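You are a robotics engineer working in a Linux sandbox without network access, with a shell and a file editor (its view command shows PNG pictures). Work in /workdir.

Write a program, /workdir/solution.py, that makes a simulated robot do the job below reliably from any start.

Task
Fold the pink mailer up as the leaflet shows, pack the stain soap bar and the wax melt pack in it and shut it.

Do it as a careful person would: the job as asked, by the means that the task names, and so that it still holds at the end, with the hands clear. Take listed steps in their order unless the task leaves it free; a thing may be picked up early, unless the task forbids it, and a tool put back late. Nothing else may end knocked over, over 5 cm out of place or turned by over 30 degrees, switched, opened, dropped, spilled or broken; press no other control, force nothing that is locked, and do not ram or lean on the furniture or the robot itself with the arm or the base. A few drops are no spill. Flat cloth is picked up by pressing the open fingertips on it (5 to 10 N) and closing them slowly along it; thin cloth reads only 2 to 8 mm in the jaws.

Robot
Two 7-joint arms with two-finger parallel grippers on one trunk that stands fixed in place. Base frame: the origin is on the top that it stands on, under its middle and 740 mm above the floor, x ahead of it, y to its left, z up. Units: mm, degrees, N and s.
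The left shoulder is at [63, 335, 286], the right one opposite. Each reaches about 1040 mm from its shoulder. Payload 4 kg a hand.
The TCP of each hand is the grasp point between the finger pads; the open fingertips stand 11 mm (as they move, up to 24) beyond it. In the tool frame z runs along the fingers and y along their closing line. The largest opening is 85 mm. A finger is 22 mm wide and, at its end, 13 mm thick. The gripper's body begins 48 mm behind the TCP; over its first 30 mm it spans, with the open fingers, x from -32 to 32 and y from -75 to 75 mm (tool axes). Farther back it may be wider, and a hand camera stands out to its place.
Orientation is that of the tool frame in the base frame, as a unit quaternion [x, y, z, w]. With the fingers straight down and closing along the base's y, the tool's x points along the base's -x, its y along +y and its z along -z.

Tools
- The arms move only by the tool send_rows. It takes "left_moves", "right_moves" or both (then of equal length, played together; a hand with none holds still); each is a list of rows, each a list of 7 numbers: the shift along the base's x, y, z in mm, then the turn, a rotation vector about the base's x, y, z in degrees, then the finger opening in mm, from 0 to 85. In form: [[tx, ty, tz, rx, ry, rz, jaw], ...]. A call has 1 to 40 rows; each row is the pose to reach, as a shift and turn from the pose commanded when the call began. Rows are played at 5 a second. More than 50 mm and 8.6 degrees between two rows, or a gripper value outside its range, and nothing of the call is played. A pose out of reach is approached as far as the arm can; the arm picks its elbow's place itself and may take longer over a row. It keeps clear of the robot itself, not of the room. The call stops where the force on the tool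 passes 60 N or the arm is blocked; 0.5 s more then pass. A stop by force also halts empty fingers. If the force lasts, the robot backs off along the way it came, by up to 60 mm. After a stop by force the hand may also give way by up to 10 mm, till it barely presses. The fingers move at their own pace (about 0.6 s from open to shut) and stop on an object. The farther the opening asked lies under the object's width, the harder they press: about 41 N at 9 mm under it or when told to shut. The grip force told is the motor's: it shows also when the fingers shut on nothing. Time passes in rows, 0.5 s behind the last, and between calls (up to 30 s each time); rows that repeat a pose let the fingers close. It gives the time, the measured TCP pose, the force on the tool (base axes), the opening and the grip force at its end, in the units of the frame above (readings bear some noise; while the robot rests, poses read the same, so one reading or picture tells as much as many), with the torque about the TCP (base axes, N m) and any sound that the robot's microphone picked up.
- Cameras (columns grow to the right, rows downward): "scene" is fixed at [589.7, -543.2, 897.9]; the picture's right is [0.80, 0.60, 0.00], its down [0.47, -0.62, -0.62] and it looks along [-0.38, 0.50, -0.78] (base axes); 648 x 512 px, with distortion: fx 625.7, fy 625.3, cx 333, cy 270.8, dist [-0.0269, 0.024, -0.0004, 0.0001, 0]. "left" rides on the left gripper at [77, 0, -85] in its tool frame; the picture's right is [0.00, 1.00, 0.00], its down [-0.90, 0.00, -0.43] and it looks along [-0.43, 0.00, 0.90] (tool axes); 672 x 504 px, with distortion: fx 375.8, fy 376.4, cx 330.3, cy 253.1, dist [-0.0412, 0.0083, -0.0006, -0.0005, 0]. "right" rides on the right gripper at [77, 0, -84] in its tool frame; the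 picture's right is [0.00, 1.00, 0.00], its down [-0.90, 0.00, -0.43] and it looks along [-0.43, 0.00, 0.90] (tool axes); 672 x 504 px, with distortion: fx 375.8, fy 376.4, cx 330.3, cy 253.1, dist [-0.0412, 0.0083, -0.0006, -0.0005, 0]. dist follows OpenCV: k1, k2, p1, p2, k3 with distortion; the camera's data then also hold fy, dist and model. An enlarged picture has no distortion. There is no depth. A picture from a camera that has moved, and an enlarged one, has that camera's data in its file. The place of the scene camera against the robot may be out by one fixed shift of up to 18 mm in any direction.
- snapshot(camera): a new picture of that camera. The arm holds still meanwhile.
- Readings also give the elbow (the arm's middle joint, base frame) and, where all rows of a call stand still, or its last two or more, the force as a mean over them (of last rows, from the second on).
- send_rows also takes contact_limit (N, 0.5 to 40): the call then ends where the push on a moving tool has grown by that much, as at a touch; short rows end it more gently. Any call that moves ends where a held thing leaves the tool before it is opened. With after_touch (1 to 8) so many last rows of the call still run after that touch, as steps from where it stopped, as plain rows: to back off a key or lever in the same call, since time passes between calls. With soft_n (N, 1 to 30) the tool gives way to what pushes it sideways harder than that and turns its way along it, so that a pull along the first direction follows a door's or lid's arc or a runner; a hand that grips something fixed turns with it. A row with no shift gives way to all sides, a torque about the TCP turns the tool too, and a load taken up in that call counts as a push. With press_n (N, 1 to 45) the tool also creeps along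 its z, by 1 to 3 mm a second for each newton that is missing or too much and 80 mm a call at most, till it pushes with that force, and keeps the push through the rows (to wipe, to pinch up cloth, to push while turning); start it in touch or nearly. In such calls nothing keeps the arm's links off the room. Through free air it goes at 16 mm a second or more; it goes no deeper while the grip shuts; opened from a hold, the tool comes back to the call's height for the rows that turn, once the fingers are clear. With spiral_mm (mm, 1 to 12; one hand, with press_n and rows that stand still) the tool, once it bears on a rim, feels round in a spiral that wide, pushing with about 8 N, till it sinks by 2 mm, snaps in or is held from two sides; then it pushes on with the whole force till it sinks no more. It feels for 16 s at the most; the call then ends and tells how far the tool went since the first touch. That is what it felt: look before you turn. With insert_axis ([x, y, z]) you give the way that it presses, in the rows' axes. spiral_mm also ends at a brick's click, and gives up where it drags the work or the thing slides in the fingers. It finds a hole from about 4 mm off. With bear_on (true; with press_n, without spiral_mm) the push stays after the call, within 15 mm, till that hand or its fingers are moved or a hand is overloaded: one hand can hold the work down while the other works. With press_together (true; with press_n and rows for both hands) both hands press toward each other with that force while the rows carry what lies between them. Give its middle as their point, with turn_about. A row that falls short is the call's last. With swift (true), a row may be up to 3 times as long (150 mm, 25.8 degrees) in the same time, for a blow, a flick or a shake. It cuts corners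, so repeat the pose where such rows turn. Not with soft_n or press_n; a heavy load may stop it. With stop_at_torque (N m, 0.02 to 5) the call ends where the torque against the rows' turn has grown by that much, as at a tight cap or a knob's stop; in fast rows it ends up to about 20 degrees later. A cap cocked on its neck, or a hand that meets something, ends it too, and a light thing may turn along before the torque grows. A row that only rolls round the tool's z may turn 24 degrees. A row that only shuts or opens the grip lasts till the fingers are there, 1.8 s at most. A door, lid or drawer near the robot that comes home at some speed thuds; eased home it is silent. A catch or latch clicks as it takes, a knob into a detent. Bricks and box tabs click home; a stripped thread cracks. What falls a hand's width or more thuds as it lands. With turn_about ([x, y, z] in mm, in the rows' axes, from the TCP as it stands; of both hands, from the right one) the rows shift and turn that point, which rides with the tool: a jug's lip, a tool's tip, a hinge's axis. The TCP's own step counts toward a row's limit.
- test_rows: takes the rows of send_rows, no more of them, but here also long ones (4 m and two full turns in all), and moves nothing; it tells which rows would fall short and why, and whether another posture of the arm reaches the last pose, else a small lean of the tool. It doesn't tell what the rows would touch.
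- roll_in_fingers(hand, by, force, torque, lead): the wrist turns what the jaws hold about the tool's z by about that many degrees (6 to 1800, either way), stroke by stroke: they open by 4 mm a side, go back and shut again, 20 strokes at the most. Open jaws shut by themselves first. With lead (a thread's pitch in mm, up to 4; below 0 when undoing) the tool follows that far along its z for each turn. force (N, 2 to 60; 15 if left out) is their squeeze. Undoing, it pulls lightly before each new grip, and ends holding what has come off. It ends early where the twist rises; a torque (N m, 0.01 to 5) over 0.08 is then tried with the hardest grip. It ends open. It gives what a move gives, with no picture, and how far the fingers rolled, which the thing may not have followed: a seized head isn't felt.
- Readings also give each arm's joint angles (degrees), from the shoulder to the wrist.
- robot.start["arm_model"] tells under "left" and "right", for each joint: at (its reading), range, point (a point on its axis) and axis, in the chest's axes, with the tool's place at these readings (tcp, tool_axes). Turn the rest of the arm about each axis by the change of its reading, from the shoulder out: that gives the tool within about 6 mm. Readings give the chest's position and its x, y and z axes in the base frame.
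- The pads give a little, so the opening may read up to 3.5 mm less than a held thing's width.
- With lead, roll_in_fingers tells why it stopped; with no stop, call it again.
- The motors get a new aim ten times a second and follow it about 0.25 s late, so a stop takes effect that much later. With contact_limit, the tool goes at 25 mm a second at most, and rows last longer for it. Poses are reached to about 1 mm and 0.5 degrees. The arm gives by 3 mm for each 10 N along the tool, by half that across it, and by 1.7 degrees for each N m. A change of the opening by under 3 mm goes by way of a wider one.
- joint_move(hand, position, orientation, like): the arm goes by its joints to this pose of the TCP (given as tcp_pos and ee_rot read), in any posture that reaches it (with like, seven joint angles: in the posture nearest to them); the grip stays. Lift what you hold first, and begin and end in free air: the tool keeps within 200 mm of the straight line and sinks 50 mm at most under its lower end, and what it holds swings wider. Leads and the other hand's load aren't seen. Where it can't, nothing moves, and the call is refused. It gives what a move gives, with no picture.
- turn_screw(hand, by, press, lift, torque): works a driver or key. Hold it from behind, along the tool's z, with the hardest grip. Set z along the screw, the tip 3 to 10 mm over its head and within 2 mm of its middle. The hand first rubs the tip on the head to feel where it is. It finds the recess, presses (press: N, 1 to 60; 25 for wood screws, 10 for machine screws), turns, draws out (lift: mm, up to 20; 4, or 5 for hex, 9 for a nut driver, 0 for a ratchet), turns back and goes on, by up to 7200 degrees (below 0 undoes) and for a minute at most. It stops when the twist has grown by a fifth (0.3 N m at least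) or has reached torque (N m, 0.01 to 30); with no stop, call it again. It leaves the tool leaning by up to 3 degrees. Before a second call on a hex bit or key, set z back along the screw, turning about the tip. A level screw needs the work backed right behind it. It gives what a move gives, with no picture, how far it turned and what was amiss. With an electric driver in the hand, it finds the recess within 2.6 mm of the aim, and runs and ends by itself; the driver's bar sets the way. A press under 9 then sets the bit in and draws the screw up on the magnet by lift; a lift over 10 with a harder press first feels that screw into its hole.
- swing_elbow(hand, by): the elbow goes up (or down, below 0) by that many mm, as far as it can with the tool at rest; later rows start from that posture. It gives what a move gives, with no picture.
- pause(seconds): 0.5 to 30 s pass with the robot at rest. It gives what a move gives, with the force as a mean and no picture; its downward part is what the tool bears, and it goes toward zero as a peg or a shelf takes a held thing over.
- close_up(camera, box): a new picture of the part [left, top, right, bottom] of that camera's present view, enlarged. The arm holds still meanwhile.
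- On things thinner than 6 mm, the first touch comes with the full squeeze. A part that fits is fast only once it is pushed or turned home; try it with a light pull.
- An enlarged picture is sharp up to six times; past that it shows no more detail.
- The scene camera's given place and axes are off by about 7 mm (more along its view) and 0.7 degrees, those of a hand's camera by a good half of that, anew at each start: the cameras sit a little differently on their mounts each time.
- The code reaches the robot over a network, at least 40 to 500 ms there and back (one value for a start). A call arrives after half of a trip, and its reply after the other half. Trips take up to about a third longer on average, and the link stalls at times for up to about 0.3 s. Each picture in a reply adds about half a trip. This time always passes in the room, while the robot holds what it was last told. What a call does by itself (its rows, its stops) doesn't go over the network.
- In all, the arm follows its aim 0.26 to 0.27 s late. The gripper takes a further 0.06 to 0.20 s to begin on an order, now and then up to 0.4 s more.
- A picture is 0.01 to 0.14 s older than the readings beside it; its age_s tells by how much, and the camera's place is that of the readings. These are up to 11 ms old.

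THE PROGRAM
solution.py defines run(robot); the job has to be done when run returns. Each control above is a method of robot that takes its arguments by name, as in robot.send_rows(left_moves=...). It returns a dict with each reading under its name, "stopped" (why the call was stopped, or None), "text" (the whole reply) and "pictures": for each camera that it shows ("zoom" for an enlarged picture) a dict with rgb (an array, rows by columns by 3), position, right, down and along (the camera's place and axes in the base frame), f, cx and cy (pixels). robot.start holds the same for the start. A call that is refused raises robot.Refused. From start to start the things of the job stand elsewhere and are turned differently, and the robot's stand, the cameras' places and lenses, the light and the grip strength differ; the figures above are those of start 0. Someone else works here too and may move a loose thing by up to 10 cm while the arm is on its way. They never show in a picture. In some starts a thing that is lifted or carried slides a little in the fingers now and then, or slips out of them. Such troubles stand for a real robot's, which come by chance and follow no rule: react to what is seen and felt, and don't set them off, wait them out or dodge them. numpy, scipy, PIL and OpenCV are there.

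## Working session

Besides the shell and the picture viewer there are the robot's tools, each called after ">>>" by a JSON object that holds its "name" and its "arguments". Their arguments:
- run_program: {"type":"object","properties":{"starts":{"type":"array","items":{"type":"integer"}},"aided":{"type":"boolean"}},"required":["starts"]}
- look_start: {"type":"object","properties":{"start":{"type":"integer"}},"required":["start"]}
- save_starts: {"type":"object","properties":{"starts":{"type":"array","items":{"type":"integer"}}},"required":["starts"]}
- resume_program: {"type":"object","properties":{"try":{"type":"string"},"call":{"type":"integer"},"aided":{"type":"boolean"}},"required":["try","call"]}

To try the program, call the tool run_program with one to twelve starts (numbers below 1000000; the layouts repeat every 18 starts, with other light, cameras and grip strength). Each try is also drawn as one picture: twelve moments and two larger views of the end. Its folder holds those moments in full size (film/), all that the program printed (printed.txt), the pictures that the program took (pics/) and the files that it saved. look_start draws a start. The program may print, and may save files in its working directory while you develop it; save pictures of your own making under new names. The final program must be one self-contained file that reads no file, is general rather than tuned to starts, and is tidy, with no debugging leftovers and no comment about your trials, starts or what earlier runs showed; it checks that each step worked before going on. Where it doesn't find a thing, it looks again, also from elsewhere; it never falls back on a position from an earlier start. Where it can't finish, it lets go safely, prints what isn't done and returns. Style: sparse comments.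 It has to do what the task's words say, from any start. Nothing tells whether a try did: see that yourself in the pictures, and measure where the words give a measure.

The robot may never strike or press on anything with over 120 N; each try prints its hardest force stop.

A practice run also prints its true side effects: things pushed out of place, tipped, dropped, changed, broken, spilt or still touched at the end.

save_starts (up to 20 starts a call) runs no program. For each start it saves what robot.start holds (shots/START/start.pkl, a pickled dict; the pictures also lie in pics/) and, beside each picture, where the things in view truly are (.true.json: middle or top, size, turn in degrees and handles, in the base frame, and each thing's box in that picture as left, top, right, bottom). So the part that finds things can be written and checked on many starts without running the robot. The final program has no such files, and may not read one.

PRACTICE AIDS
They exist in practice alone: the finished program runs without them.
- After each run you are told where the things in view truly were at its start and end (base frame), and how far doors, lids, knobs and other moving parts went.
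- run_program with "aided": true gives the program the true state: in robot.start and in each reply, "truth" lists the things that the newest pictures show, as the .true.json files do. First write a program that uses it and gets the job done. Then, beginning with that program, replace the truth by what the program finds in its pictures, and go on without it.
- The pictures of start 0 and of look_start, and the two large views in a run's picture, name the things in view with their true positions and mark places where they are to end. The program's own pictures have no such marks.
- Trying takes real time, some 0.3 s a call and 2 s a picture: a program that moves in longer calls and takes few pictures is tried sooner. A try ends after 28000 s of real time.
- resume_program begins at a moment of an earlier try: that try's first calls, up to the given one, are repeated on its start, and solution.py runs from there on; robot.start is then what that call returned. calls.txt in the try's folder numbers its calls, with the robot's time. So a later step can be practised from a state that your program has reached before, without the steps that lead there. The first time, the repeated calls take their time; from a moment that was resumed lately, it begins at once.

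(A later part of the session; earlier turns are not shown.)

```bash
cd /workdir && cat src/e_job.py src/w_dbg.py
```

```text
# ---------------------------------------------------------------- the job

IN_FRONT = np.array([300, 0, 90])
AROUND = [(560, 330), (80, 520), (120, 150), (380, 680)]
GOOD_DOUBT = np.r_[10, 10, 12, 0, 0, 0, 0]


def apart(a, b):
    """How far two places differ, a degree counting as three mm."""
    difference = (np.asarray(a) - b)[..., :3]
    return norm(difference[..., :2]) + 3 * np.abs(wrap(difference[..., 2]))


class Job:
    def __init__(self, robot):
        self.arms, self.eyes = Arms(robot), Eyes()
        self.mailer = Thing("pink mailer", "pink", mailer_panels(), 3)
        self.goods = [block("stain soap bar", "green", 85, 50, 19), block("wax melt pack", "purple", 90, 50, 20)]
        self.planner = Planner(self.arms, [self.mailer, *self.goods])
        self.hands = left, right = [Hand(name, self.planner) for name in HANDS]
        left.other, right.other = right, left
        self.stations, self.swept, self.carrier, self.creased, self.packed = {}, NOTHING, None, set(), []

    # ------------------------------------------------------------ looking

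    def picture(self, camera):
        shot = self.arms.call("snapshot", camera=camera)["pictures"][camera]
        return Picture(camera, shot, joined(STAND, *map(self.arms.body, HANDS)))

    def watch(self, hands, spot, height=300, roll=None):
        """Takes the best placed of these hands to where its camera looks down on this spot."""
        def wish(x, y, z, heading, turned):
            miss = vec(x, y) - (0.35 * z - 45)[:, None] * vec(cos(heading), sin(heading)) - spot[:2]
            return norm(miss) ** 2 / 40 + (z - height) ** 2 / 8 + (0 if roll is None else (turned - roll) ** 2 / 5)

        alone, standing = len(hands) > 1, self.planner.standing()
        goals = [(*self.planner.free_pose(h, wish, standing if alone else joined(standing, self.arms.body(OTHER[h]))), h) for h in hands]
        goal, _, hand = min(goals, key=lambda option: option[1])
        self.planner.travel(hand, goal, goal[0][2], alone=alone)

    def survey(self):
        """Maps the room, finds the three things, and finds from the flat mailer how the cameras sit."""
        def scan(hand):
            pictures.append(self.picture(hand))
            p, R, jaw = self.arms.aim[hand]
            steps = [(p + shift * R[:, 1], R, jaw) for shift in (50, -50)]
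            self.arms.go({hand: [max(steps, key=lambda pose: self.planner.spare(hand, pose, self.arms.body(OTHER[hand])))]}, rest=1)
            clouds.append((stereo(pictures[-1], self.picture(hand)), pictures[-1].position))

        clouds, visited = [(NOTHING[0], UP)], joined(*map(self.arms.body, HANDS))
        self.planner.room = Room(clouds, visited)
        for spots in ([None, *AROUND[:2]], AROUND[::-1]):
            pictures = []
            for spot in spots:
                for hand in HANDS:
                    if spot:
                        self.watch([hand], np.array(spot) * [1, SIGN[hand]], 320)
                    scan(hand)
                pictures.append(self.picture("scene"))
                self.planner.room = Room(clouds, visited)
            self.eyes.spot(self.mailer, pictures)
            middle = self.mailer.frame.world(vec(0, 50, 0))
            for hand in sorted(HANDS, key=lambda h: SIGN[h] * middle[1]):
                waiting = self.arms.aim[hand]
                for roll in (100, 0, -100):
                    self.watch([hand], middle, 290, roll * SIGN[hand])
                    scan(hand)
                self.planner.travel(hand, waiting, 290)
            self.eyes.spot(self.mailer, pictures)
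            if self.eyes.refine(self.mailer, pictures, np.r_[20, 20, 5, 0 * self.mailer.state[3:]], True)[0] > 0.8:
                break
        else:
            raise Failed("the pink mailer was not found")
        for good in self.goods:
            if not self.find(good, pictures):
                self.seek(good)
        self.planner.room = Room(clouds, visited, joined(*[thing.balls() for thing in self.planner.things]))

    def find(self, good, pictures, nearby=False):
        if nearby:
            self.eyes.match(good, pictures, GOOD_DOUBT)
        else:
            self.eyes.spot(good, pictures)
        share, doubt = self.eyes.refine(good, pictures, GOOD_DOUBT)
        return share > 0.5 and doubt[:2].max() < 4

    def seek(self, good):
        """Looks for a good from above where it was last, and then all around."""
        for spot in [good.state[:2].copy(), *[np.array([x, s * y]) for x, y in AROUND for s in (1, -1)]]:
            self.watch(HANDS, spot, 240)
            if self.find(good, [self.picture(camera) for camera in CAMERAS]):
                return
        raise Failed(f"the {good.name} was not found")

    def look(self, folds=()):
        """Finds the mailer again. folds are the angles that the last step should have left."""
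        mailer, folds = self.mailer, dict(folds)
        before, expected = mailer.state, mailer.per_panel(folds, mailer.state)
        springy = {panel: 3 for panel in ("front", "back", "lid", "flap", "left wing", "right wing") if mailer[panel]}
        doubt = mailer.per_panel({**springy, **dict.fromkeys(folds, 12)}, np.r_[8, 8, 3, 0 * before[3:]])
        for attempt in range(4):
            pictures, mailer.state = [self.picture(camera) for camera in CAMERAS], expected
            if attempt:
                self.eyes.match(mailer, pictures, np.r_[40, 40, 10, doubt[3:]], before)
            self.eyes.match(mailer, pictures, doubt, before)
            share, left = self.eyes.refine(mailer, pictures, doubt)
            if share > 0.72 - 0.05 * attempt and left[:2].max() < 2:
                return pictures
            free = [hand for hand in self.hands if not hand.hold and self.arms.state[hand.name + "_grasp_force"] < 5 and hand.pose[0][2] > 80]
            if attempt and free:
                self.watch([free[attempt % len(free)].name], mailer.frame.origin, 280)
        raise Failed("the pink mailer was not recognised")

    # ------------------------------------------------------------ placing the mailer

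    def card(self, *shapes):
        flat = 0 * self.mailer.state
        return thinned((np.array([self.mailer.outline(self.mailer.per_panel(shape, flat)) for shape in shapes]), np.array(5.0)), 28)

    def loose_goods(self):
        return joined(NOTHING, *[good.balls() for good in self.goods if good not in self.packed])

    def roles(self, places, step):
        """The cost of a step at these places with either hand leading."""
        return np.array([sum(self.planner.strain(places, hand if leading else OTHER[hand], poses, hold) for leading, poses, hold in STAGES[step])
                         for hand in HANDS])

    def leader(self, step, place=None):
        return self.hands[self.roles([self.mailer.state[:3] if place is None else place], step).argmin()]

    def station_cost(self, name):
        steps, shapes, rests = STATIONS[name]
        card = self.card(*shapes)
        return lambda places: self.planner.crowding(places, card, rests) + sum(self.roles(places, step).min(0) for step in steps)

    def plan_front(self):
        """Where and with which hand the front wall is lifted, the finger's poses at its edge, and the other hand's hold."""
        def place_cost(places):
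            frames = Frame(*columns(places))
            pinches = [planner.spare(hand, frames.place(stacked([front_pinch(heading)(d, 6, jaw) for d, jaw in ((14, 70), (0, 0))]), SIGN[hand])).min(-1)
                       for hand, heading in product(HANDS, (0, 180))]
            way = np.max([planner.crowding(here + (places - here) * share, blank, rests) for share in (0.3, 0.6, 1)], 0)
            way_out = gap((frames.world(wall[0]) + vec([[0], [60], [120]], 0, 0)[:, None], wall[1]), STAND).min(0)
            return (squeeze(np.max(pinches, 0)) + planner.crowding(places, wall, rests) + squeeze(way_out)
                    + 3 * np.maximum(way - planner.crowding([here], blank, rests), 0) + 1.5 * apart(places, here))

        def hands_cost(hand, points):
            heading, u, hold_u, hold_heading, *lean = points[:, 3:].T
            frames, at = Frame(*points[:, :3].T), front_edge(u, heading)
            first, last = (frames.place(at(*spot), hand.side) for spot in ((70, 0), (-16, 26)))
            hold = frames.place(tip(hold_u, 25, 3, hold_heading, lean), -hand.side)
            spares = [planner.spare(hand.name, first), planner.spare(hand.name, last), *[planner.spare(hand.other.name, raised(hold, up)) for up in (0, 60)]]
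            return (squeeze(np.array(spares)).sum(0) + 3 * squeeze(between(arm_balls(hand.name, last), arm_balls(hand.other.name, hold)), 12)
                    + 10 * squeeze(20 - np.abs(np.abs(u) - 50), 0) + (u + hold_u) ** 2 / 60 + norm(vec(*lean)) ** 2 / 8
                    + squeeze(planner.room.support(first[0]), 10) / 10)

        planner, here, rests = self.planner, self.mailer.state[:3], [(0, 25)]
        blank, wall = self.card({}), self.card({"front": 60}, {"front": 110})
        wall = tuple(part[wall[0][:, 2] > 10] for part in wall)
        options = grid((-90, 90), (-40, 40), [0], (80, -100), (-12, 12), [12])
        for shifts in ([0], range(-300, 301, 50)):
            places = here + grid(shifts, shifts, shifts) * [1, 1, 0.35]
            starts = [[*place, *option] for place in places[place_cost(places).argsort()[:150]] for option in options]
            spread = np.r_[np.array([25, 25, 8]) * (len(shifts) > 1), 0, 15, 20, 35, 6, 5]
            plans = [(*search(lambda x: place_cost(x[:, :3]) + hands_cost(hand, x), starts, spread, 14), hand) for hand in self.hands]
            (*place, heading, u, hold_u, hold_heading, lean_u, lean_v), least, hand = min(plans, key=lambda plan: plan[1])
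            if least < 500:
                break
        return np.array(place), hand, front_edge(u, heading), tip(hold_u, 25, 3, hold_heading, (lean_u, lean_v))

    def plan_carry(self, start, station, shape, avoid):
        """The hand, the heading of its pinch on the front wall, and the mailer's way to this station."""
        goal, plans = self.stations[station], []
        wanted = self.carrier or (self.leader("back", goal), 180)
        for hand, heading in [wanted, *[option for option in product(self.hands, (180, 0)) if option != wanted]]:
            at = front_pinch(heading)
            path, cost = self.planner.slide(hand.name, at(0, 6, 0), start, goal, self.card({**shape, "front": 90}), avoid)
            if self.carrier != (hand, heading):
                cost += squeeze(self.planner.spare(hand.name, Frame(*start).place(at(14, 12, 70), hand.side)))
            plans.append((cost + 200 * bool(plans), hand, heading, path))
            if plans[0][0] < 300:
                break
        return min(plans, key=lambda plan: plan[0])[1:]

    def plan(self):
        """Chooses the stations, and notes what the card and the hands will sweep on the way."""
        places, near = grid(range(230, 480, 35), range(-400, 401, 40), range(20, 170, 18)), IN_FRONT
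        for name in ("fold", "tilt", "shut"):
            cost = self.station_cost(name)
            self.stations[name] = search(lambda x: cost(x) + 0.7 * apart(x, near), np.r_[places, [near]], (20, 25, 8), 14, 40, 5)[0]
            near = self.stations["fold"]
        start, bodies = self.plan_front()[0], [self.mailer.balls()]
        for name, shape in (("tilt", {}), ("fold", {"back": 55}), ("shut", TRAY)):
            steps, shapes, _ = STATIONS[name]
            hand, heading, path = self.plan_carry(start, name, shape, NOTHING)
            frames, start, card = Frame(*columns(path)), self.stations[name], self.card(shape)
            bodies += [(frames.world(card[0]), card[1]), hand_balls(frames.place(front_pinch(heading)(14, 6, 70), hand.side))]
            poses = stacked([pose for step in steps for _, poses, hold in STAGES[step] for pose in (*poses, hold)])
            bodies += [hand_balls(Frame(*start).place(poses, side)) for side in (1, -1)]
        self.swept = joined(*map(thinned, bodies))

    def drag(self, goal):
        """Draws the flat mailer toward this place under two fingertips, which slip on it by about a third."""
        here = self.mailer.state[:3]
        way = np.r_[goal[:2] - here[:2], wrap(goal[2] - here[2])]
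        path = here + way * np.linspace(0, min(1.4, 150 / apart(goal, here)), 8)[:, None]
        options = grid((-170, -60, 0, 60, 170), (0, 90, 180, 240), range(0, 360, 45))
        options = options[(np.abs(options[:, 0]) < 100) | (options[:, 1] == 0)]
        u, v, heading = options.T
        frames = Frame(*columns(path))
        costs = [(squeeze(self.planner.spare(hand, frames.place(tip(u, v, 3, heading))))
                  + squeeze(self.planner.room.support(frames.world(vec(u, v, 0))))).max(0) for hand in HANDS]
        costs = costs[0][:, None] + costs[1] + squeeze(norm(options[:, None, :2] - options[:, :2]), 250) / 12
        pairs = np.unravel_index(costs.ravel().argsort()[:1000], costs.shape)
        arms = [arm_balls(hand, Frame(*columns(path[::7])).place(tip(u[k], v[k], 3, heading[k]))) for hand, k in zip(HANDS, pairs)]
        best = (costs[pairs] + squeeze(between(*arms), 30).max(0)).argmin()
        grips = {hand: tip(u[k[best]], v[k[best]], 3, heading[k[best]]) for hand, k in zip(HANDS, pairs)}
        for hand, grip in grips.items():
            self.planner.travel(hand, raised(self.mailer.frame.place(grip), 10), 100, alone=hand == "left")
        paths = {hand: [reachable(hand, Frame(*place).place(raised(grip, -7))) for place in path] for hand, grip in grips.items()}
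        trouble = self.arms.go({hand: poses[:1] for hand, poses in paths.items()}, step=6, rest=1) or self.arms.go(paths, step=7, rest=1)
        require(not self.arms.go({hand: [reachable(hand, raised(self.arms.aim[hand], 105))] for hand in HANDS}), "the hands could not be lifted")
        self.mailer.state[:3] = path[2 if trouble else 4]
        self.look()

    def take(self, hand, heading):
        """Pinches the front wall with this hand."""
        if self.carrier != (hand, heading):
            self.release()
            pinch_wall(hand, front_pinch(heading), 100, alone=True)
            self.carrier = hand, heading
            self.look({"front": 90})

    def release(self):
        if self.carrier:
            hand, self.carrier = self.carrier[0], None
            hand.grip(85)
            hand.move(raised(hand.aim, 90))
            self.look({"front": 86 if self.mailer["left outer"] > 80 else 55})

    def bring(self, station):
        """Carries the mailer to this station by its front wall, unless it is nearly there."""
        cost = self.station_cost(station)([self.mailer.state[:3], self.stations[station]])
        if cost[0] < cost[1] + 150 and apart(self.mailer.state[:3], self.stations[station]) < (20 if self.carrier else 60):
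            return
        shape = {panel: self.mailer[panel] for panel in list(self.mailer.index)[1:]}
        hand, heading, path = self.plan_carry(self.mailer.state[:3], station, shape, self.loose_goods())
< truncated lines 248-435 >
...nd.travel(tip(215, 0, 135, -90, (20, -5), 55), 135)
        hand.other.bear(WALL_HOLD, 25, 85)
        self.look({f"{hand.name} outer": 10, f"{hand.name} top": 30, f"{hand.name} inner": 20})
        self.lock_side(hand)
        for each in self.hands:
            each.lift(60)
        for each in self.hands:
            each.travel(LOOKOUT, 100)

    def lock_side(self, hand):
        self.arms.heard = ""
        require(roll_side(hand) or roll_side(hand), "the tabs of a side did not click home")
        self.mailer.state = self.mailer.per_panel({f"{hand.name} {panel}": TRAY[panel.split()[-1]] for panel in (
            "outer", "top", "inner", "front ear", "back ear")}, self.mailer.state)
        hand.bear(WALL_HOLD, 32, 85)

    def place_tray(self):
        self.bring("shut")
        self.release()

    def hold_corner(self, hand):
        if not hand.hold:
            if hand.other.hold:
                hand.other.lift(50)
            hand.other.travel(raised(LOOKOUT, 60), 100, alone=True)
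            hand.bear(CORNER_HOLD, 25)
            self.look()

    def bend_wing(self, hand):
        self.hold_corner(hand.other)
        fold_wing(hand)
        hand.move(raised(LOOKOUT, 80))

    def bend_flap(self, hand):
        self.hold_corner(hand.other)
        fold_flap(hand)
        hand.other.lift(50)
        hand.other.move(tip(170, -45, 120, -90, (8, -20)))

    def shut(self):
        tuck_wings(self.hands)
        self.look({"lid": 52, "wing": 88})
        tuck_flap(self.leader("tuck"))
        for hand in self.hands:
            hand.travel(raised(LOOKOUT, 40), 160)
        self.arms.call("pause", seconds=3)

    # ------------------------------------------------------------ the whole

    def let_go(self):
        """Opens the fingers where they hold something and draws both hands up."""
        self.carrier = None
        for hand in HANDS:
            p, R, jaw = self.arms.pose(hand)
            if jaw > 40 and self.arms.state[hand + "_grasp_force"] > 5 and self.planner.room.support(p) > 30:
                self.arms.go({hand: [(p * [1, 1, 0] + 20 * UP, R, 0)]}, step=5, carrying=True, contact_limit=8)
                p, R, jaw = self.arms.pose(hand)
            jaw = min(jaw + 20, 85) if jaw > 1.5 else 0
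            self.arms.go({hand: [(p, R, jaw)]}, rest=1)
            back = p - 40 * R[:, 2], R, jaw
            self.arms.go({hand: [reachable(hand, pose) for pose in (back, raised(back, max(120 - back[0][2], 0)))]}, step=15)
        for hand in self.hands:
            hand.hold, hand.strain = None, np.zeros(3)

    def fold(self, step, folds, slack, *args):
        """Repeats a step till its panels stand within slack of these angles."""
        for _ in range(3):
            try:
                step(*args)
                self.look(folds)
                if all(self.mailer[panel] > angle - slack for panel, angle in folds.items()):
                    return
                trouble = Failed("the card sprang back")
            except Failed as failure:
                trouble = failure
                self.let_go()
                self.look({panel: (self.mailer[panel] + angle) / 2 for panel, angle in folds.items()})
        raise trouble

    def handle(self, step, good):
        for tries_left in (3, 2, 1, 0):
            try:
                return step(good)
            except Failed:
                if not tries_left:
                    raise
                self.let_go()
                self.look()
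                self.seek(good)

    def steps(self):
        """Does the job, and names each part before it begins."""
        yield "finding the things"
        self.survey()
        self.plan()
        yield "making room for the mailer"
        for good in self.goods:
            self.handle(self.clear, good)
        yield "raising the front and the back wall"
        self.fold(self.raise_front, {"front": 52}, 16)
        self.fold(self.raise_back, {"back": 55}, 17)
        self.fold(self.square_walls, {"front": 75, "back": 75}, 11)
        yield "turning the ears in"
        first = self.leader("walls")
        for hand in (first, first.other):
            self.fold(self.turn_ears, {f"{hand.name} {wall} ear": 68 for wall in ("front", "back")}, 22, hand)
        yield "rolling the side walls"
        first = self.leader("sides")
        for step, hand in ((self.first_side, first), (self.second_side, first.other)):
            self.fold(step, {f"{hand.name} outer": 90, "front": 86, "back": 86}, 12, hand)
        yield "packing the goods"
        self.fold(self.place_tray, {}, 0)
        for good in self.goods:
            self.handle(self.pack, good)
            self.packed.append(good)
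            self.planner.things.remove(good)
        yield "folding the wings and the tuck flap"
        self.fold(self.place_tray, {}, 0)
        last = self.leader("flap")
        for hand in (last.other, last):
            self.fold(self.bend_wing, {f"{hand.name} wing": 51}, 20, hand)
        self.fold(self.bend_flap, {"flap": 47, "lid": 7}, 20, last)
        yield "shutting the lid"
        self.fold(self.shut, {"lid": 90, "flap": 88, "back": 90}, 8)


def run(robot):
    job, part = Job(robot), None
    try:
        for part in job.steps():
            print(part)
        print("The mailer is packed and shut.")
    except (Failed, robot.Refused) as trouble:
        job.let_go()
        print(f"Not done from {part} on: {trouble}.")
import pickle
from PIL import Image


SHORT = {"front wall": "F", "back wall": "B", "left front ear": "lfe", "right front ear": "rfe", "left back ear": "lbe", "right back ear": "rbe",
         "left outer wall": "lo", "right outer wall": "ro", "left wall top": "lt", "right wall top": "rt", "left inner wall": "li", "right inner wall": "ri",
         "left lid wing": "lw", "right lid wing": "rw", "lid": "L", "tuck flap": "T"}


class Dbg(Arms):
    def __init__(s, robot):
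        s.log = open("log.txt", "w"); s.calls = RESUME["call"] if RESUME else 0; s.truth = robot.start.get("truth"); s.scene = robot.start["pictures"].get("scene") if "pictures" in robot.start else None
        s.last = {}; s.F = None
        super().__init__(robot)
    def say(s, *a):
        print(*a, file=s.log); s.log.flush()
    def call(s, name, **kw):
        r = super().call(name, **kw)
        if name != "test_rows": s.calls += 1
        if name == "joint_move": s.say(f"   elbow {kw['hand'][0]} t{r['clock']:.0f}", [round(a) for a in r[kw['hand'] + '_joint angles']], r["stopped"] or "")
        if "truth" in r: s.truth = r["truth"]
        s.reply = r
        for l in r.get('text','').split('\n'):
            if re.search('heard', l) and 'clock' in r.get('text', ''): s.say('   SOUND', s.calls, l)
        return r
    def go(s, paths, **kw):
        t = super().go(paths, **kw); r = s.state
        F = s.frame() if s.truth else Frame(0, 0, 0)
        for h, p in paths.items():
            pos, R, _ = s.pose(h); tp = F.local(pos + R[:, 2] * tip_depth(s.pose(h)[2]))
            s.say(f"#{s.calls} t{r['clock']:.0f} {h[0]} tip{tp.round().astype(int).tolist()} e{((pos - p[-1][0]) @ F.axes).round(1).tolist()} F{(s.force(h) @ F.axes).round(1).tolist()} w{r[h+'_grip_width']} q{[round(a) for a in r[h+'_joint angles']]}".replace(", ", ","), s.changes())
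        extra = [l[:170] for l in r["text"].split("\n") if not l.startswith(("left_", "right_", "clock", "chest", "stops so far", "heard")) and "joints allow" not in l and l.strip()]
        if extra: s.say("   ", extra)
        return t
    def angles(s):
        return {SHORT.get(t["name"][12:], t["name"][12:]): t["now"] for t in s.truth or [] if "now" in t}
    def changes(s):
        a = s.angles(); c = {k: v for k, v in a.items() if abs(v - s.last.get(k, 0)) > 1.5}; s.last.update(c)
        return " ".join(f"{k}={v:.0f}" for k, v in c.items())
    def thing(s, name):
        return next((t for t in s.truth if t["name"] == name), None)
    def frame(s):
        t = {x["name"].replace("pink mailer ", ""): x for x in s.truth}
        if "pink mailer" not in t: return s.F or Frame(0, 0, 0)
        known = {"front wall": (0, -59), "back wall": (0, 59), "left outer wall": (-98, 0), "right outer wall": (98, 0)}
        c, yaw = np.array([*t["pink mailer"]["centre"][:2], 0.0]), t["pink mailer"]["yaw"]
        ax = [bearing(t[n]["axis"]) + d for n, d in (("back wall", 0), ("front wall", 180), ("left outer wall", -90), ("right outer wall", 90)) if n in t]
        if ax: yaw = yaw + 0.5 * np.mean(wrap(np.array(ax) - yaw))
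        cs = [c] + [np.array([*t[n]["pivot"][:2], 0]) - rotz(yaw) @ np.array([*k, 0]) for n, k in known.items() if n in t]
        s.F = Frame(*np.mean(cs, 0)[:2], yaw)
        return s.F


import time, traceback, os
Arms, _Job = Dbg, Job
ABBR = lambda k: "".join(w[0] for w in k.split()).replace("f", "T") if k == "flap" else {"front": "F", "back": "B", "lid": "L"}.get(k) or {"l": "r", "r": "l"}[k[0]] + "".join(w[0] for w in k.split()[1:])


def _overlay(E, things, P):
    im = P.rgb.copy()
    for thing in things:
        px = P.project(thing.outline(thing.state, P.position), E.mount(P))[0]
        for q in np.clip(px, -999, 9999): cv2.circle(im, tuple(np.int32(q)), 0, (255, 255, 255))
        e = E.edges(thing, P, 3)
        if e:
            for k, n, o in zip(e[0], e[1], e[3]): cv2.circle(im, tuple(np.int32(px[k] * 8)), 12, (0, 255, 0) if np.isfinite(o) else (0, 0, 255), -1, shift=3)
    return cv2.resize(im, (560, 420), interpolation=cv2.INTER_AREA)


class Job(_Job):
    def __init__(s, robot):
        super().__init__(robot); s.say = s.arms.say; s.count = 0; s.leaders = []; s.depth = 0; refine = s.eyes.refine; route = s.planner.route
        def logged(thing, pictures, doubt, calibrate=False):
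            q, left = refine(thing, pictures, doubt, calibrate); g = s.arms; e = ""
            if g.truth and g.thing(thing.name):
                t = g.thing(thing.name); F = g.frame() if thing is s.mailer else Frame(*t["centre"][:2], t["yaw"])
                e = f"err{F.local(thing.frame.origin)[:2].round(1).tolist()} {wrap(2 * (thing.state[2] - F.yaw)) / 2:.1f} tilt{t.get('tilt')}"
            tr = g.angles() if g.truth else {}
            folds = " ".join(f"{ABBR(k)}={thing[k]:.0f}" + (f"/{tr[ABBR(k)]:.0f}" if ABBR(k) in tr else "") for k in list(thing.index)[1:] if doubt[thing.index[k]] > 5) if thing is s.mailer else ""
            s.say(f"  == #{g.calls} {thing.colour} {thing.state[:3].round().astype(int).tolist()} q{q:.2f} s{left[:2].max():.1f} {e} {folds}".replace(", ", ","))
            cv2.imwrite(f"fit_{g.calls:03d}_{thing.colour}.jpg", np.hstack([_overlay(s.eyes, [thing], P) for P in pictures[-3:]])[..., ::-1])
            if q < 0.75 and not calibrate: pickle.dump((thing.state, doubt, s.eyes.mounts, [{k: v for k, v in vars(P).items() if k != "fields"} for P in pictures[-3:]]), open(f"bad_{g.calls:03d}.pkl", "wb"))
            return q, left
        def routed(hand, goal, height, avoid, load=None):
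            t = time.process_time(); path, free = route(hand, goal, height, avoid, load); t = time.process_time() - t
            sp = s.planner.spare(hand, stacked(path[:-1]), avoid)
            if t > 0.2 or sp.min() < 0 or not free: s.say(f"   route {hand[0]} {free} spare {sp[0]:.0f} {sp.min():.0f} {sp[-1]:.0f} rows {len(path)} top {max(p[0][2] for p in path):.0f} cpu {t:.1f}")
            return path, free
        s.eyes.refine, s.planner.route = logged, routed
    def keep(s):
        d = {k: getattr(s, k) for k in ("stations", "swept")}
        d.update(states=[t.state for t in (s.mailer, *s.goods)], mounts=s.eyes.mounts, carrier=s.carrier and (s.carrier[0].name, s.carrier[1]), creased=[h.name for h in s.creased], packed=len(s.packed),
                 holds=[(next((k for k, v in globals().items() if v is h.hold and k.endswith("_HOLD")), None), h.strain) for h in s.hands], aim=s.arms.aim)
        d.update(count=s.count, leaders=s.leaders, call=s.arms.calls)
        pickle.dump(d, open(f"state_{s.arms.calls:03d}.pkl", "wb"))
    def survey(s):
        if not RESUME: return super().survey()
        d = RESUME; s.planner.room = Room.__new__(Room); s.planner.room.edge, s.planner.room.field = np.float32(d["edge"]), np.float32(d["field"])
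        for t, st in zip((s.mailer, *s.goods), d["states"]): t.state = st
        named = dict(zip(HANDS, s.hands)); s.stations, s.swept, s.eyes.mounts, s.arms.aim = d["stations"], d["swept"], d["mounts"], d["aim"]
        s.carrier, s.creased = d["carrier"] and (named[d["carrier"][0]], d["carrier"][1]), {named[h] for h in d["creased"]}
        for h, (hold, strain) in zip(s.hands, d["holds"]): h.hold, h.strain = hold and globals()[hold], strain
    def skipping(s):
        s.count += 1
        return RESUME and s.count < RESUME["count"]
    def leader(s, step, place=None):
        if s.depth or place is not None: return super().leader(step, place)
        h = s.hands[RESUME["leaders"][len(s.leaders)]] if RESUME and len(s.leaders) < len(RESUME["leaders"]) else super().leader(step)
        s.leaders = s.leaders + [s.hands.index(h)]; return h
    def plan(s):
        if RESUME: return
        r = s.planner.room; pickle.dump((r.edge, np.float16(r.field), [t.state for t in (s.mailer, *s.goods)], s.arms.aim), open("room.pkl", "wb"))
        t = time.process_time(); super().plan()
        s.say("PLAN cpu", round(t), round(time.process_time() - t), {k: (v.round().tolist(), round(float(s.station_cost(k)([v])[0]))) for k, v in s.stations.items()})
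    def let_go(s):
        s.say("LETGO", s.arms.calls, traceback.format_exc().strip().split("Failed: ")[-1][:100], re.findall(r", in (\w+)", traceback.format_exc())[2:]); super().let_go()
    def fold(s, step, folds, slack, *args):
        def logged(*a):
            s.say("######", step.__name__, [h.name for h in a], s.arms.calls); s.keep(); step(*a)
        if not s.skipping(): s.depth = 1; super().fold(logged, folds, slack, *args); s.depth = 0; s.ended(step)
    def handle(s, step, good):
        def logged(g):
            s.say("######", step.__name__, g.name, s.arms.calls); s.keep(); step(g)
        if not s.skipping(): s.depth = 1; super().handle(logged, good); s.depth = 0; s.ended(step)
    def ended(s, step):
        if step.__name__ == STOP: raise KeyboardInterrupt


def run(robot):
    job, part = Job(robot), None
    try:
        for part in job.steps():
            pass
        print("DONE", job.arms.calls, round(job.arms.state["clock"]), "cpu", round(time.process_time())); job.say("DONE")
    except (Failed, robot.Refused) as trouble:
        job.say("FAILED", trouble); job.let_go(); print(f"Not done from {part} on: {trouble}.")
    except KeyboardInterrupt:
        job.say("STOPPED")
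    except Exception:
        open("crash.txt", "w").write(traceback.format_exc()); job.say("CRASH", traceback.format_exc()[-200:], re.findall(r", in (\w+)", traceback.format_exc())); print("CRASH")


STOP = RESUME = None
```

```bash
cd /workdir && sed -n 245,440p src/e_job.py
```

```text
            return
        shape = {panel: self.mailer[panel] for panel in list(self.mailer.index)[1:]}
        hand, heading, path = self.plan_carry(self.mailer.state[:3], station, shape, self.loose_goods())
        self.take(hand, heading)
        path += (self.mailer.state[:3] - path[0]) * np.linspace(1, 0, len(path))[:, None]
        poses, card = Frame(*path.T).place(hand.aim, hand.side), self.card(shape)
        swept = [arm_balls(hand.name, raised(opened(poses, 85), up)) for up in (0, 90)] + [(Frame(*columns(path)).world(card[0]), card[1])]
        self.planner.make_way(hand.other.name, joined(*map(thinned, swept)))
        trouble = self.arms.go({hand.name: unstacked(reachable(hand.name, poses))}, step=40)
        self.mailer.state[:3] = min(path, key=lambda place: norm(Frame(*place).place(front_pinch(heading)(0, 6, 0), hand.side)[0] - self.arms.pose(hand.name)[0]))
        require(not trouble and hand.pinches(), "the mailer was lost on its way")
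        self.look()

    # ------------------------------------------------------------ moving the goods

    def grasp_costs(self, places, grips, avoid):
        poses = opened(Frame(*columns(places)).place(grips), 78)
        return np.array([squeeze(self.planner.spare(hand, poses, avoid)) + squeeze(self.planner.spare(hand, raised(poses, 55), avoid))
                         + norm(poses[0] - SHOULDER[hand]) / 5 for hand in HANDS])

    def plan_grasp(self, good, box=None):
        """The cost, the hand, its grip in the good's frame and its lean; with the box's state, for a grip that can be lowered into it."""
        way, lean, aside = grid((0, 180), *((range(-30, 36, 5), (-8, 0, 8)) if box is None else (range(10, 26, 5), [0]))).T
        grips = tip(0, 0, 9 + np.abs(aside) / 3, way, (lean * cos(way), aside), 50)
        avoid = joined(self.planner.standing(good, self.mailer), self.mailer.balls(box))
        costs = self.grasp_costs(good.state[:3], grips, tuple(part[avoid[0][:, 2] > 8] for part in avoid)) + (lean - 18) ** 2 / 10 + aside ** 2
        h, k = np.unravel_index(costs.argmin(), costs.shape)
        return costs[h, k], self.hands[h], (grips[0][k], grips[1][k], 0), lean[k]

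    def pick(self, good, packing):
        for _ in range(3):
            _, hand, grip, lean = self.plan_grasp(good, self.mailer.state if packing else None)
            planned, above = good.state.copy(), opened(raised(good.frame.place(grip), 55), 78)
            self.planner.travel(hand.name, above, 90, alone=True)
            if not self.find(good, [self.picture(hand.name)], nearby=True):
                good.state = planned
                self.seek(good)
            elif apart(good.state, planned) < 40:
                break
        else:
            raise Failed(f"the {good.name} did not stay in its place")
        pose = hand.mailer.frame.seen_from(opened(good.frame.place(grip), 78), hand.side)
        hand.move(raised(pose, 40))
        hand.move(pose, step=5, contact_limit=10)
        hand.grip(0)
        hand.move(raised(hand.aim, 35), carrying=True)
        require(hand.carries(), f"the {good.name} was not caught")
        return hand, grip, lean

    def park(self, good):
        """Sets a good down out of the way, where it can be picked up for packing."""
        def cost(places):
            down = self.grasp_costs(places, stacked([grip]), standing)[HANDS.index(hand.name), :, 0]
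            up = self.grasp_costs(places, later, joined(others, tray)).min((0, 2))
            near = gap((vec(*places.T[:2], 10)[:, None], np.array([50.0])), joined(self.swept, others))
            return down + up + 2 * squeeze(near, 45) + self.planner.crowding(places, shape, [(45, 45), (-45, -45), (45, -45), (-45, 45)]) + norm(places[:, :2] - good.state[:2]) / 4

        hand, grip, _ = self.pick(good, False)
        standing, others = self.planner.standing(good), self.planner.standing(good, self.mailer)
        tray, shape = self.mailer.balls(self.finished_tray()), good.balls(np.r_[0, 0, 0, good.state[3:]])
        later = tip(0, 0, 9, np.array([0, 180]), (np.array([18, -18]), 0), 50)
        place = search(cost, grid(range(0, 600, 50), range(-700, 701, 50), range(0, 360, 60)), (30, 30, 25))[0]
        pose = Frame(*place).place(grip)
        self.planner.travel(hand.name, raised(pose, 30), 50, good, alone=True)
        good.state[:3] = place
        self.set_down(hand, hand.mailer.frame.seen_from(raised(pose, -1), hand.side), 75, 55)
        require(self.find(good, [self.picture(hand.name), self.picture("scene")], nearby=True), f"the {good.name} was lost")

    def set_down(self, hand, pose, jaw, then_up):
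        require(hand.carries(), "a good slid out of the fingers")
        hand.move(raised(pose, 26), carrying=True)
        self.arms.go({hand.name: [hand.world(pose)]}, step=5, rest=1, carrying=True, contact_limit=12)
        hand.grip(jaw)
        hand.move(raised(hand.aim, then_up))

    def finished_tray(self):
        return self.mailer.per_panel(TRAY, np.r_[self.stations["shut"], 0 * self.mailer.state[3:]])

    def clear(self, good):
        if gap(good.balls(), self.swept) < 8 or self.plan_grasp(good, self.finished_tray())[0] > 500:
            self.park(good)

    def inside(self, good):
        u, v, _ = self.mailer.frame.local(good.frame.origin)
        return abs(u) < 80 and abs(v) < 50

    def pack(self, good):
        if self.inside(good):
            return
        if self.plan_grasp(good, self.mailer.state)[0] > 700:
            self.park(good)
        hand, _, lean = self.pick(good, True)
        side = -np.sign(self.mailer.frame.local(self.packed[0].frame.origin)[0]) * hand.side if self.packed else 1
        hand.travel(in_slot(side, 105, lean), 100, load=good, alone=True)
        good.state[:3] = *hand.world(in_slot(side, 14, 0))[0][:2], self.mailer.state[2] + 90
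        self.look()
        hand.move(in_slot(side, 105, lean), carrying=True)
        self.set_down(hand, in_slot(side, 14, lean), 57, 100)
        require(self.find(good, self.look(), nearby=True) and self.inside(good), f"the {good.name} is not in the mailer")

    # ------------------------------------------------------------ the leaflet's steps

    def raise_front(self):
        for _ in range(8):
            place, hand, at, hold = self.plan_front()
            if apart(place, self.mailer.state[:3]) > 1:
                self.drag(place)
                continue
            hand.other.travel(raised(hold, 60), 120, alone=True)
            hand.travel(at(90, 80), 120)
            self.look()
            if apart(place, self.mailer.state[:3]) < 25:
                place = self.mailer.state[:3].copy()
                hand.other.bear(hold, 35, 0, (0, -8))
                self.look()
                if apart(place, self.mailer.state[:3]) < 20:
                    break
                hand.other.lift(90)
        else:
            raise Failed("the mailer could not be put where its front wall is in reach")
        if self.mailer["front"] < 12:
            lift_edge(hand, at, 62, 0, (16, 19))
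        push_over(hand, at, 62, 16)
        hand.other.lift(90)

    def raise_back(self):
        self.bring("tilt")
        hand = self.leader("back")
        self.take(hand, 180)
        tilt_floor(hand)

    def hold_strip(self, hand):
        """This hand holds its side's strip down; the other lets go and looks on."""
        hand.bear(STRIP_HOLD, 38, 120)
        self.release()
        if hand.other.hold:
            hand.other.lift()
        hand.other.travel(LOOKOUT, 100)
        self.look()

    def square_walls(self):
        self.bring("fold")
        if self.carrier:
            self.hold_strip(self.carrier[0].other)
        hand = self.leader("walls")
        if not hand.other.hold:
            self.hold_strip(hand.other)
        if self.mailer["back"] < 66:
            overbend_back(hand)
        overbend_front(hand)
        hand.travel(LOOKOUT, 100)

    def turn_ears(self, hand):
        if not hand.other.hold:
            self.hold_strip(hand.other)
        fold_ears(hand)
        hand.travel(LOOKOUT, 100)

    def first_side(self, hand):
        if hand not in self.creased:
            hand.other.bear(FLOOR_HOLD, 35, pull=(-6, 0))
            if hand.hold:
                hand.lift()
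            hand.travel(LOOKOUT, 100)
            self.look()
            crease_side(hand)
            self.creased.add(hand)
            hand.other.lift(90)
            self.look({f"{hand.name} outer": 45, f"{hand.name} top": 45, f"{hand.name} inner": 8})
            clamp_walls(hand.other)
            self.look({"front": 88, "back": 88})
            free_side(hand)
        else:
            hand.travel(tip(215, 0, 135, -90, (20, -5), 55), 135)
            clamp_walls(hand.other)
        self.lock_side(hand)
        hand.other.lift(50)
        hand.other.travel(LOOKOUT, 100)

    def second_side(self, hand):
        if hand not in self.creased:
            hand.other.bear(WALL_HOLD, 32, 85)
            flatten_ears(hand)
            hand.other.bear(INNER_HOLD, 35, 85, (-6, 0))
            hand.travel(LOOKOUT, 100)
            self.look({f"{hand.name} {wall} ear": 90 for wall in ("front", "back")})
            crease_side(hand)
            self.creased.add(hand)
            free_side(hand)
        else:
            hand.travel(tip(215, 0, 135, -90, (20, -5), 55), 135)
        hand.other.bear(WALL_HOLD, 25, 85)
        self.look({f"{hand.name} outer": 10, f"{hand.name} top": 30, f"{hand.name} inner": 20})
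        self.lock_side(hand)
        for each in self.hands:
            each.lift(60)
```

```bash
cd /workdir && cat dev/rooms.py dev/show.py dev/st.py b.sh dry.sh sm.sh lg.sh; ls; ls tries | tail -20
```

```text
exec(open('/workdir/dev/rebuild.py').read())
def load(n):
    if n in (1,7,14):
        f={1:'081_start1',7:'081_start7',14:'077_start14'}[n]; room=Room.__new__(Room); room.edge,F,st,_=pickle.load(open(f'/workdir/runs/{f}/room.pkl','rb')); room.field=np.float32(F); return room
    return pickle.load(open(f'/tmp/room{n}.pkl','rb'))[0]
def job(n):
    class R: start=pickle.load(open(f'/workdir/shots/{n}/start.pkl','rb'))
    j=Job(R); j.planner.room=load(n); return j
def fk(h,q):
    s=SIGN[h]; R=rotz(-s*q[0])@turn([0,q[1],0]); e=SHOULDER[h]+UPPER_ARM*R[:,2]; R=R@rotz(s*q[2])@turn([0,q[3],0]); w=e+FOREARM*R[:,2]; R=R@rotz(s*q[4])@turn([0,q[5],0])@rotz(s*q[6]+180)
    return (w+HAND*R[:,2],R,0.),e
exec(open('/workdir/dev/rooms.py').read())
def desc(p):
    h,l=heading_and_lean(p[1]); t=p[0]+p[1][:,2]*tip_depth(p[2]); return f"{t.round().astype(int).tolist()}h{h:.0f}l{l.round().astype(int).tolist()}".replace(' ','')
def show(j,st,steps):
    P=j.planner
    for step in steps:
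        lead=j.leader(step,st); print('  ',step,j.roles([st],step).ravel().round())
        for leading,poses,hold in STAGES[step]:
            a=lead if leading else lead.other; hb=arm_balls(a.other.name,Frame(*st).place(hold,a.other.side))
            for hand,p in [(a,p) for p in poses]+[(a.other,hold)]:
                w=reachable(hand.name,Frame(*st).place(p,hand.side)); b=arm_balls(hand.name,w); room=P.room.clearance((b[0][:-3],b[1][:-3])); lw=leeway(hand.name,w)
                g=between((b[0][8:-2:2],b[1][8:-2:2]),(hb[0][8:-2:2],hb[1][8:-2:2])) if hand is a else 99
                if min(room,lw,g)<10: q=posture(hand.name,w); print('     ',hand.name[0],desc(p),f'room {room:.0f} lee {lw:.0f} gap {g:.0f} d{norm(wrist(hand.name,w)):.0f} q7 {q[6]:.0f}')
if __name__=='__main__':
    j=job(6); show(j,np.array([222,-219,98.]),STATIONS['shut'][0])
    j=job(7); show(j,np.array([262,-184,100.]),STATIONS['shut'][0])
exec(open('/workdir/dev/rooms.py').read())
def desc(p):
    h,l=heading_and_lean(p[1]); t=p[0]+p[1][:,2]*tip_depth(p[2]); return f"{t.round().astype(int).tolist()}h{h:.0f}l{l.round().astype(int).tolist()}".replace(' ','')
for n in map(int,sys.argv[1:]):
    j=job(n); P=j.planner; places, near = grid(range(230, 480, 35), range(-400, 401, 40), range(20, 170, 18)), IN_FRONT
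    for name in ("fold","tilt","shut"):
        t=time.time(); c=j.station_cost(name); st,co=search(lambda x:c(x)+0.7*apart(x,near),np.r_[places,[near]],(20,25,8),14,40,5); 
        if name=='fold': near=st
        steps,shapes,rests=STATIONS[name]
        print(n,name,st.round(),round(float(c([st])[0])),'crowd',P.crowding([st],j.card(*shapes),rests).round(),round(time.time()-t),'s')
        for step in steps:
            lead=j.leader(step,st); seen=set()
            for leading,poses,hold in STAGES[step]:
                a=lead if leading else lead.other; hb=arm_balls(a.other.name,Frame(*st).place(hold,a.other.side))
                for hand,p in [(a,p) for p in poses]+[(a.other,hold)]:
                    w=reachable(hand.name,Frame(*st).place(p,hand.side)); b=arm_balls(hand.name,w); room=P.room.clearance((b[0][:-3],b[1][:-3])); lw=leeway(hand.name,w)
                    g=between((b[0][12:],b[1][12:]),(hb[0][12:],hb[1][12:])) if hand is a else 99
                    if min(room,lw,g)<10: q=posture(hand.name,w); print('   ',step,hand.name[0],desc(p),f'room {room:.0f} lee {lw:.0f} gap {g:.0f} d{norm(wrist(hand.name,w)):.0f} q7 {q[6]:.0f}')
#!/bin/bash
cd /workdir; for f in "$@"; do cat src/${f}_*.py; echo; echo; done > solution.py; python3 -m py_compile solution.py
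#!/bin/bash
cd /workdir; export OMP_NUM_THREADS=1 OPENBLAS_NUM_THREADS=1
echo "$@" | tr ' ' '\n' | xargs -P2 -I{} sh -c 'python3 dev/fake.py {} > /tmp/fake_{}.txt 2>&1'
for n in "$@"; do grep -v "^PLAN" /tmp/fake_$n.txt | sed -e "s/[]'[]//g" -e 's/travel, travel/travel/' | cut -c1-130 | head -${N:-12}; done
#!/bin/bash
# sm.sh RUN : troubles of each start
cd /workdir; for D in $(ls -d runs/$1_* | sort -V); do echo "--- $D"; awk '/^######/{step=$2" "$3" "$NF; next} /LETGO|FAILED|CRASH|DONE|PLAN|stopped|thud|False spare|short by/ || (/ == / && ($5 ~ /q0\.[0-6]/)) {if(step){print "["step"]"; step=""}; print}' $D/log.txt | sed -e "s/[]'[]//g" -e 's/\.0,/,/g' | cut -c1-${W:-170} | head -${N:-14}; done
#!/bin/bash
# lg.sh RUNGLOB [from-pattern] [n]
cd /workdir; D=$(ls -d runs/$1 | tail -1); echo $D
sed -n "/${2:-.}/,\$p" $D/log.txt | head -${3:-60} | sed -e "${Q:-s/ q\[[^]]*\]//}" -e 's/\.[0-9]\([],]\)/\1/g' -e 's/-0\([],]\)/0\1/g' -e 's/ e\[0,0,0\]//' -e 's/ F\[0,0,0\]//' -e 's/ tip/ /' | cut -c1-${W:-150}
__pycache__
b.sh
dev
dry.sh
last.sh
lg.sh
mk.sh
pics
rl.sh
rs.py
runs
shots
side.py
sm.sh
solution.py
src
src_ctx12
src_ctx8
src_ctx9
start0ls: cannot access 'tries': No such file or directory
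```

```bash
cd /workdir && ./b.sh a b c d e w && python3 dev/fake.py 0 | tail -1; cp -r src src_ctx13
```

```text
DONE 250 480 cpu 77
```

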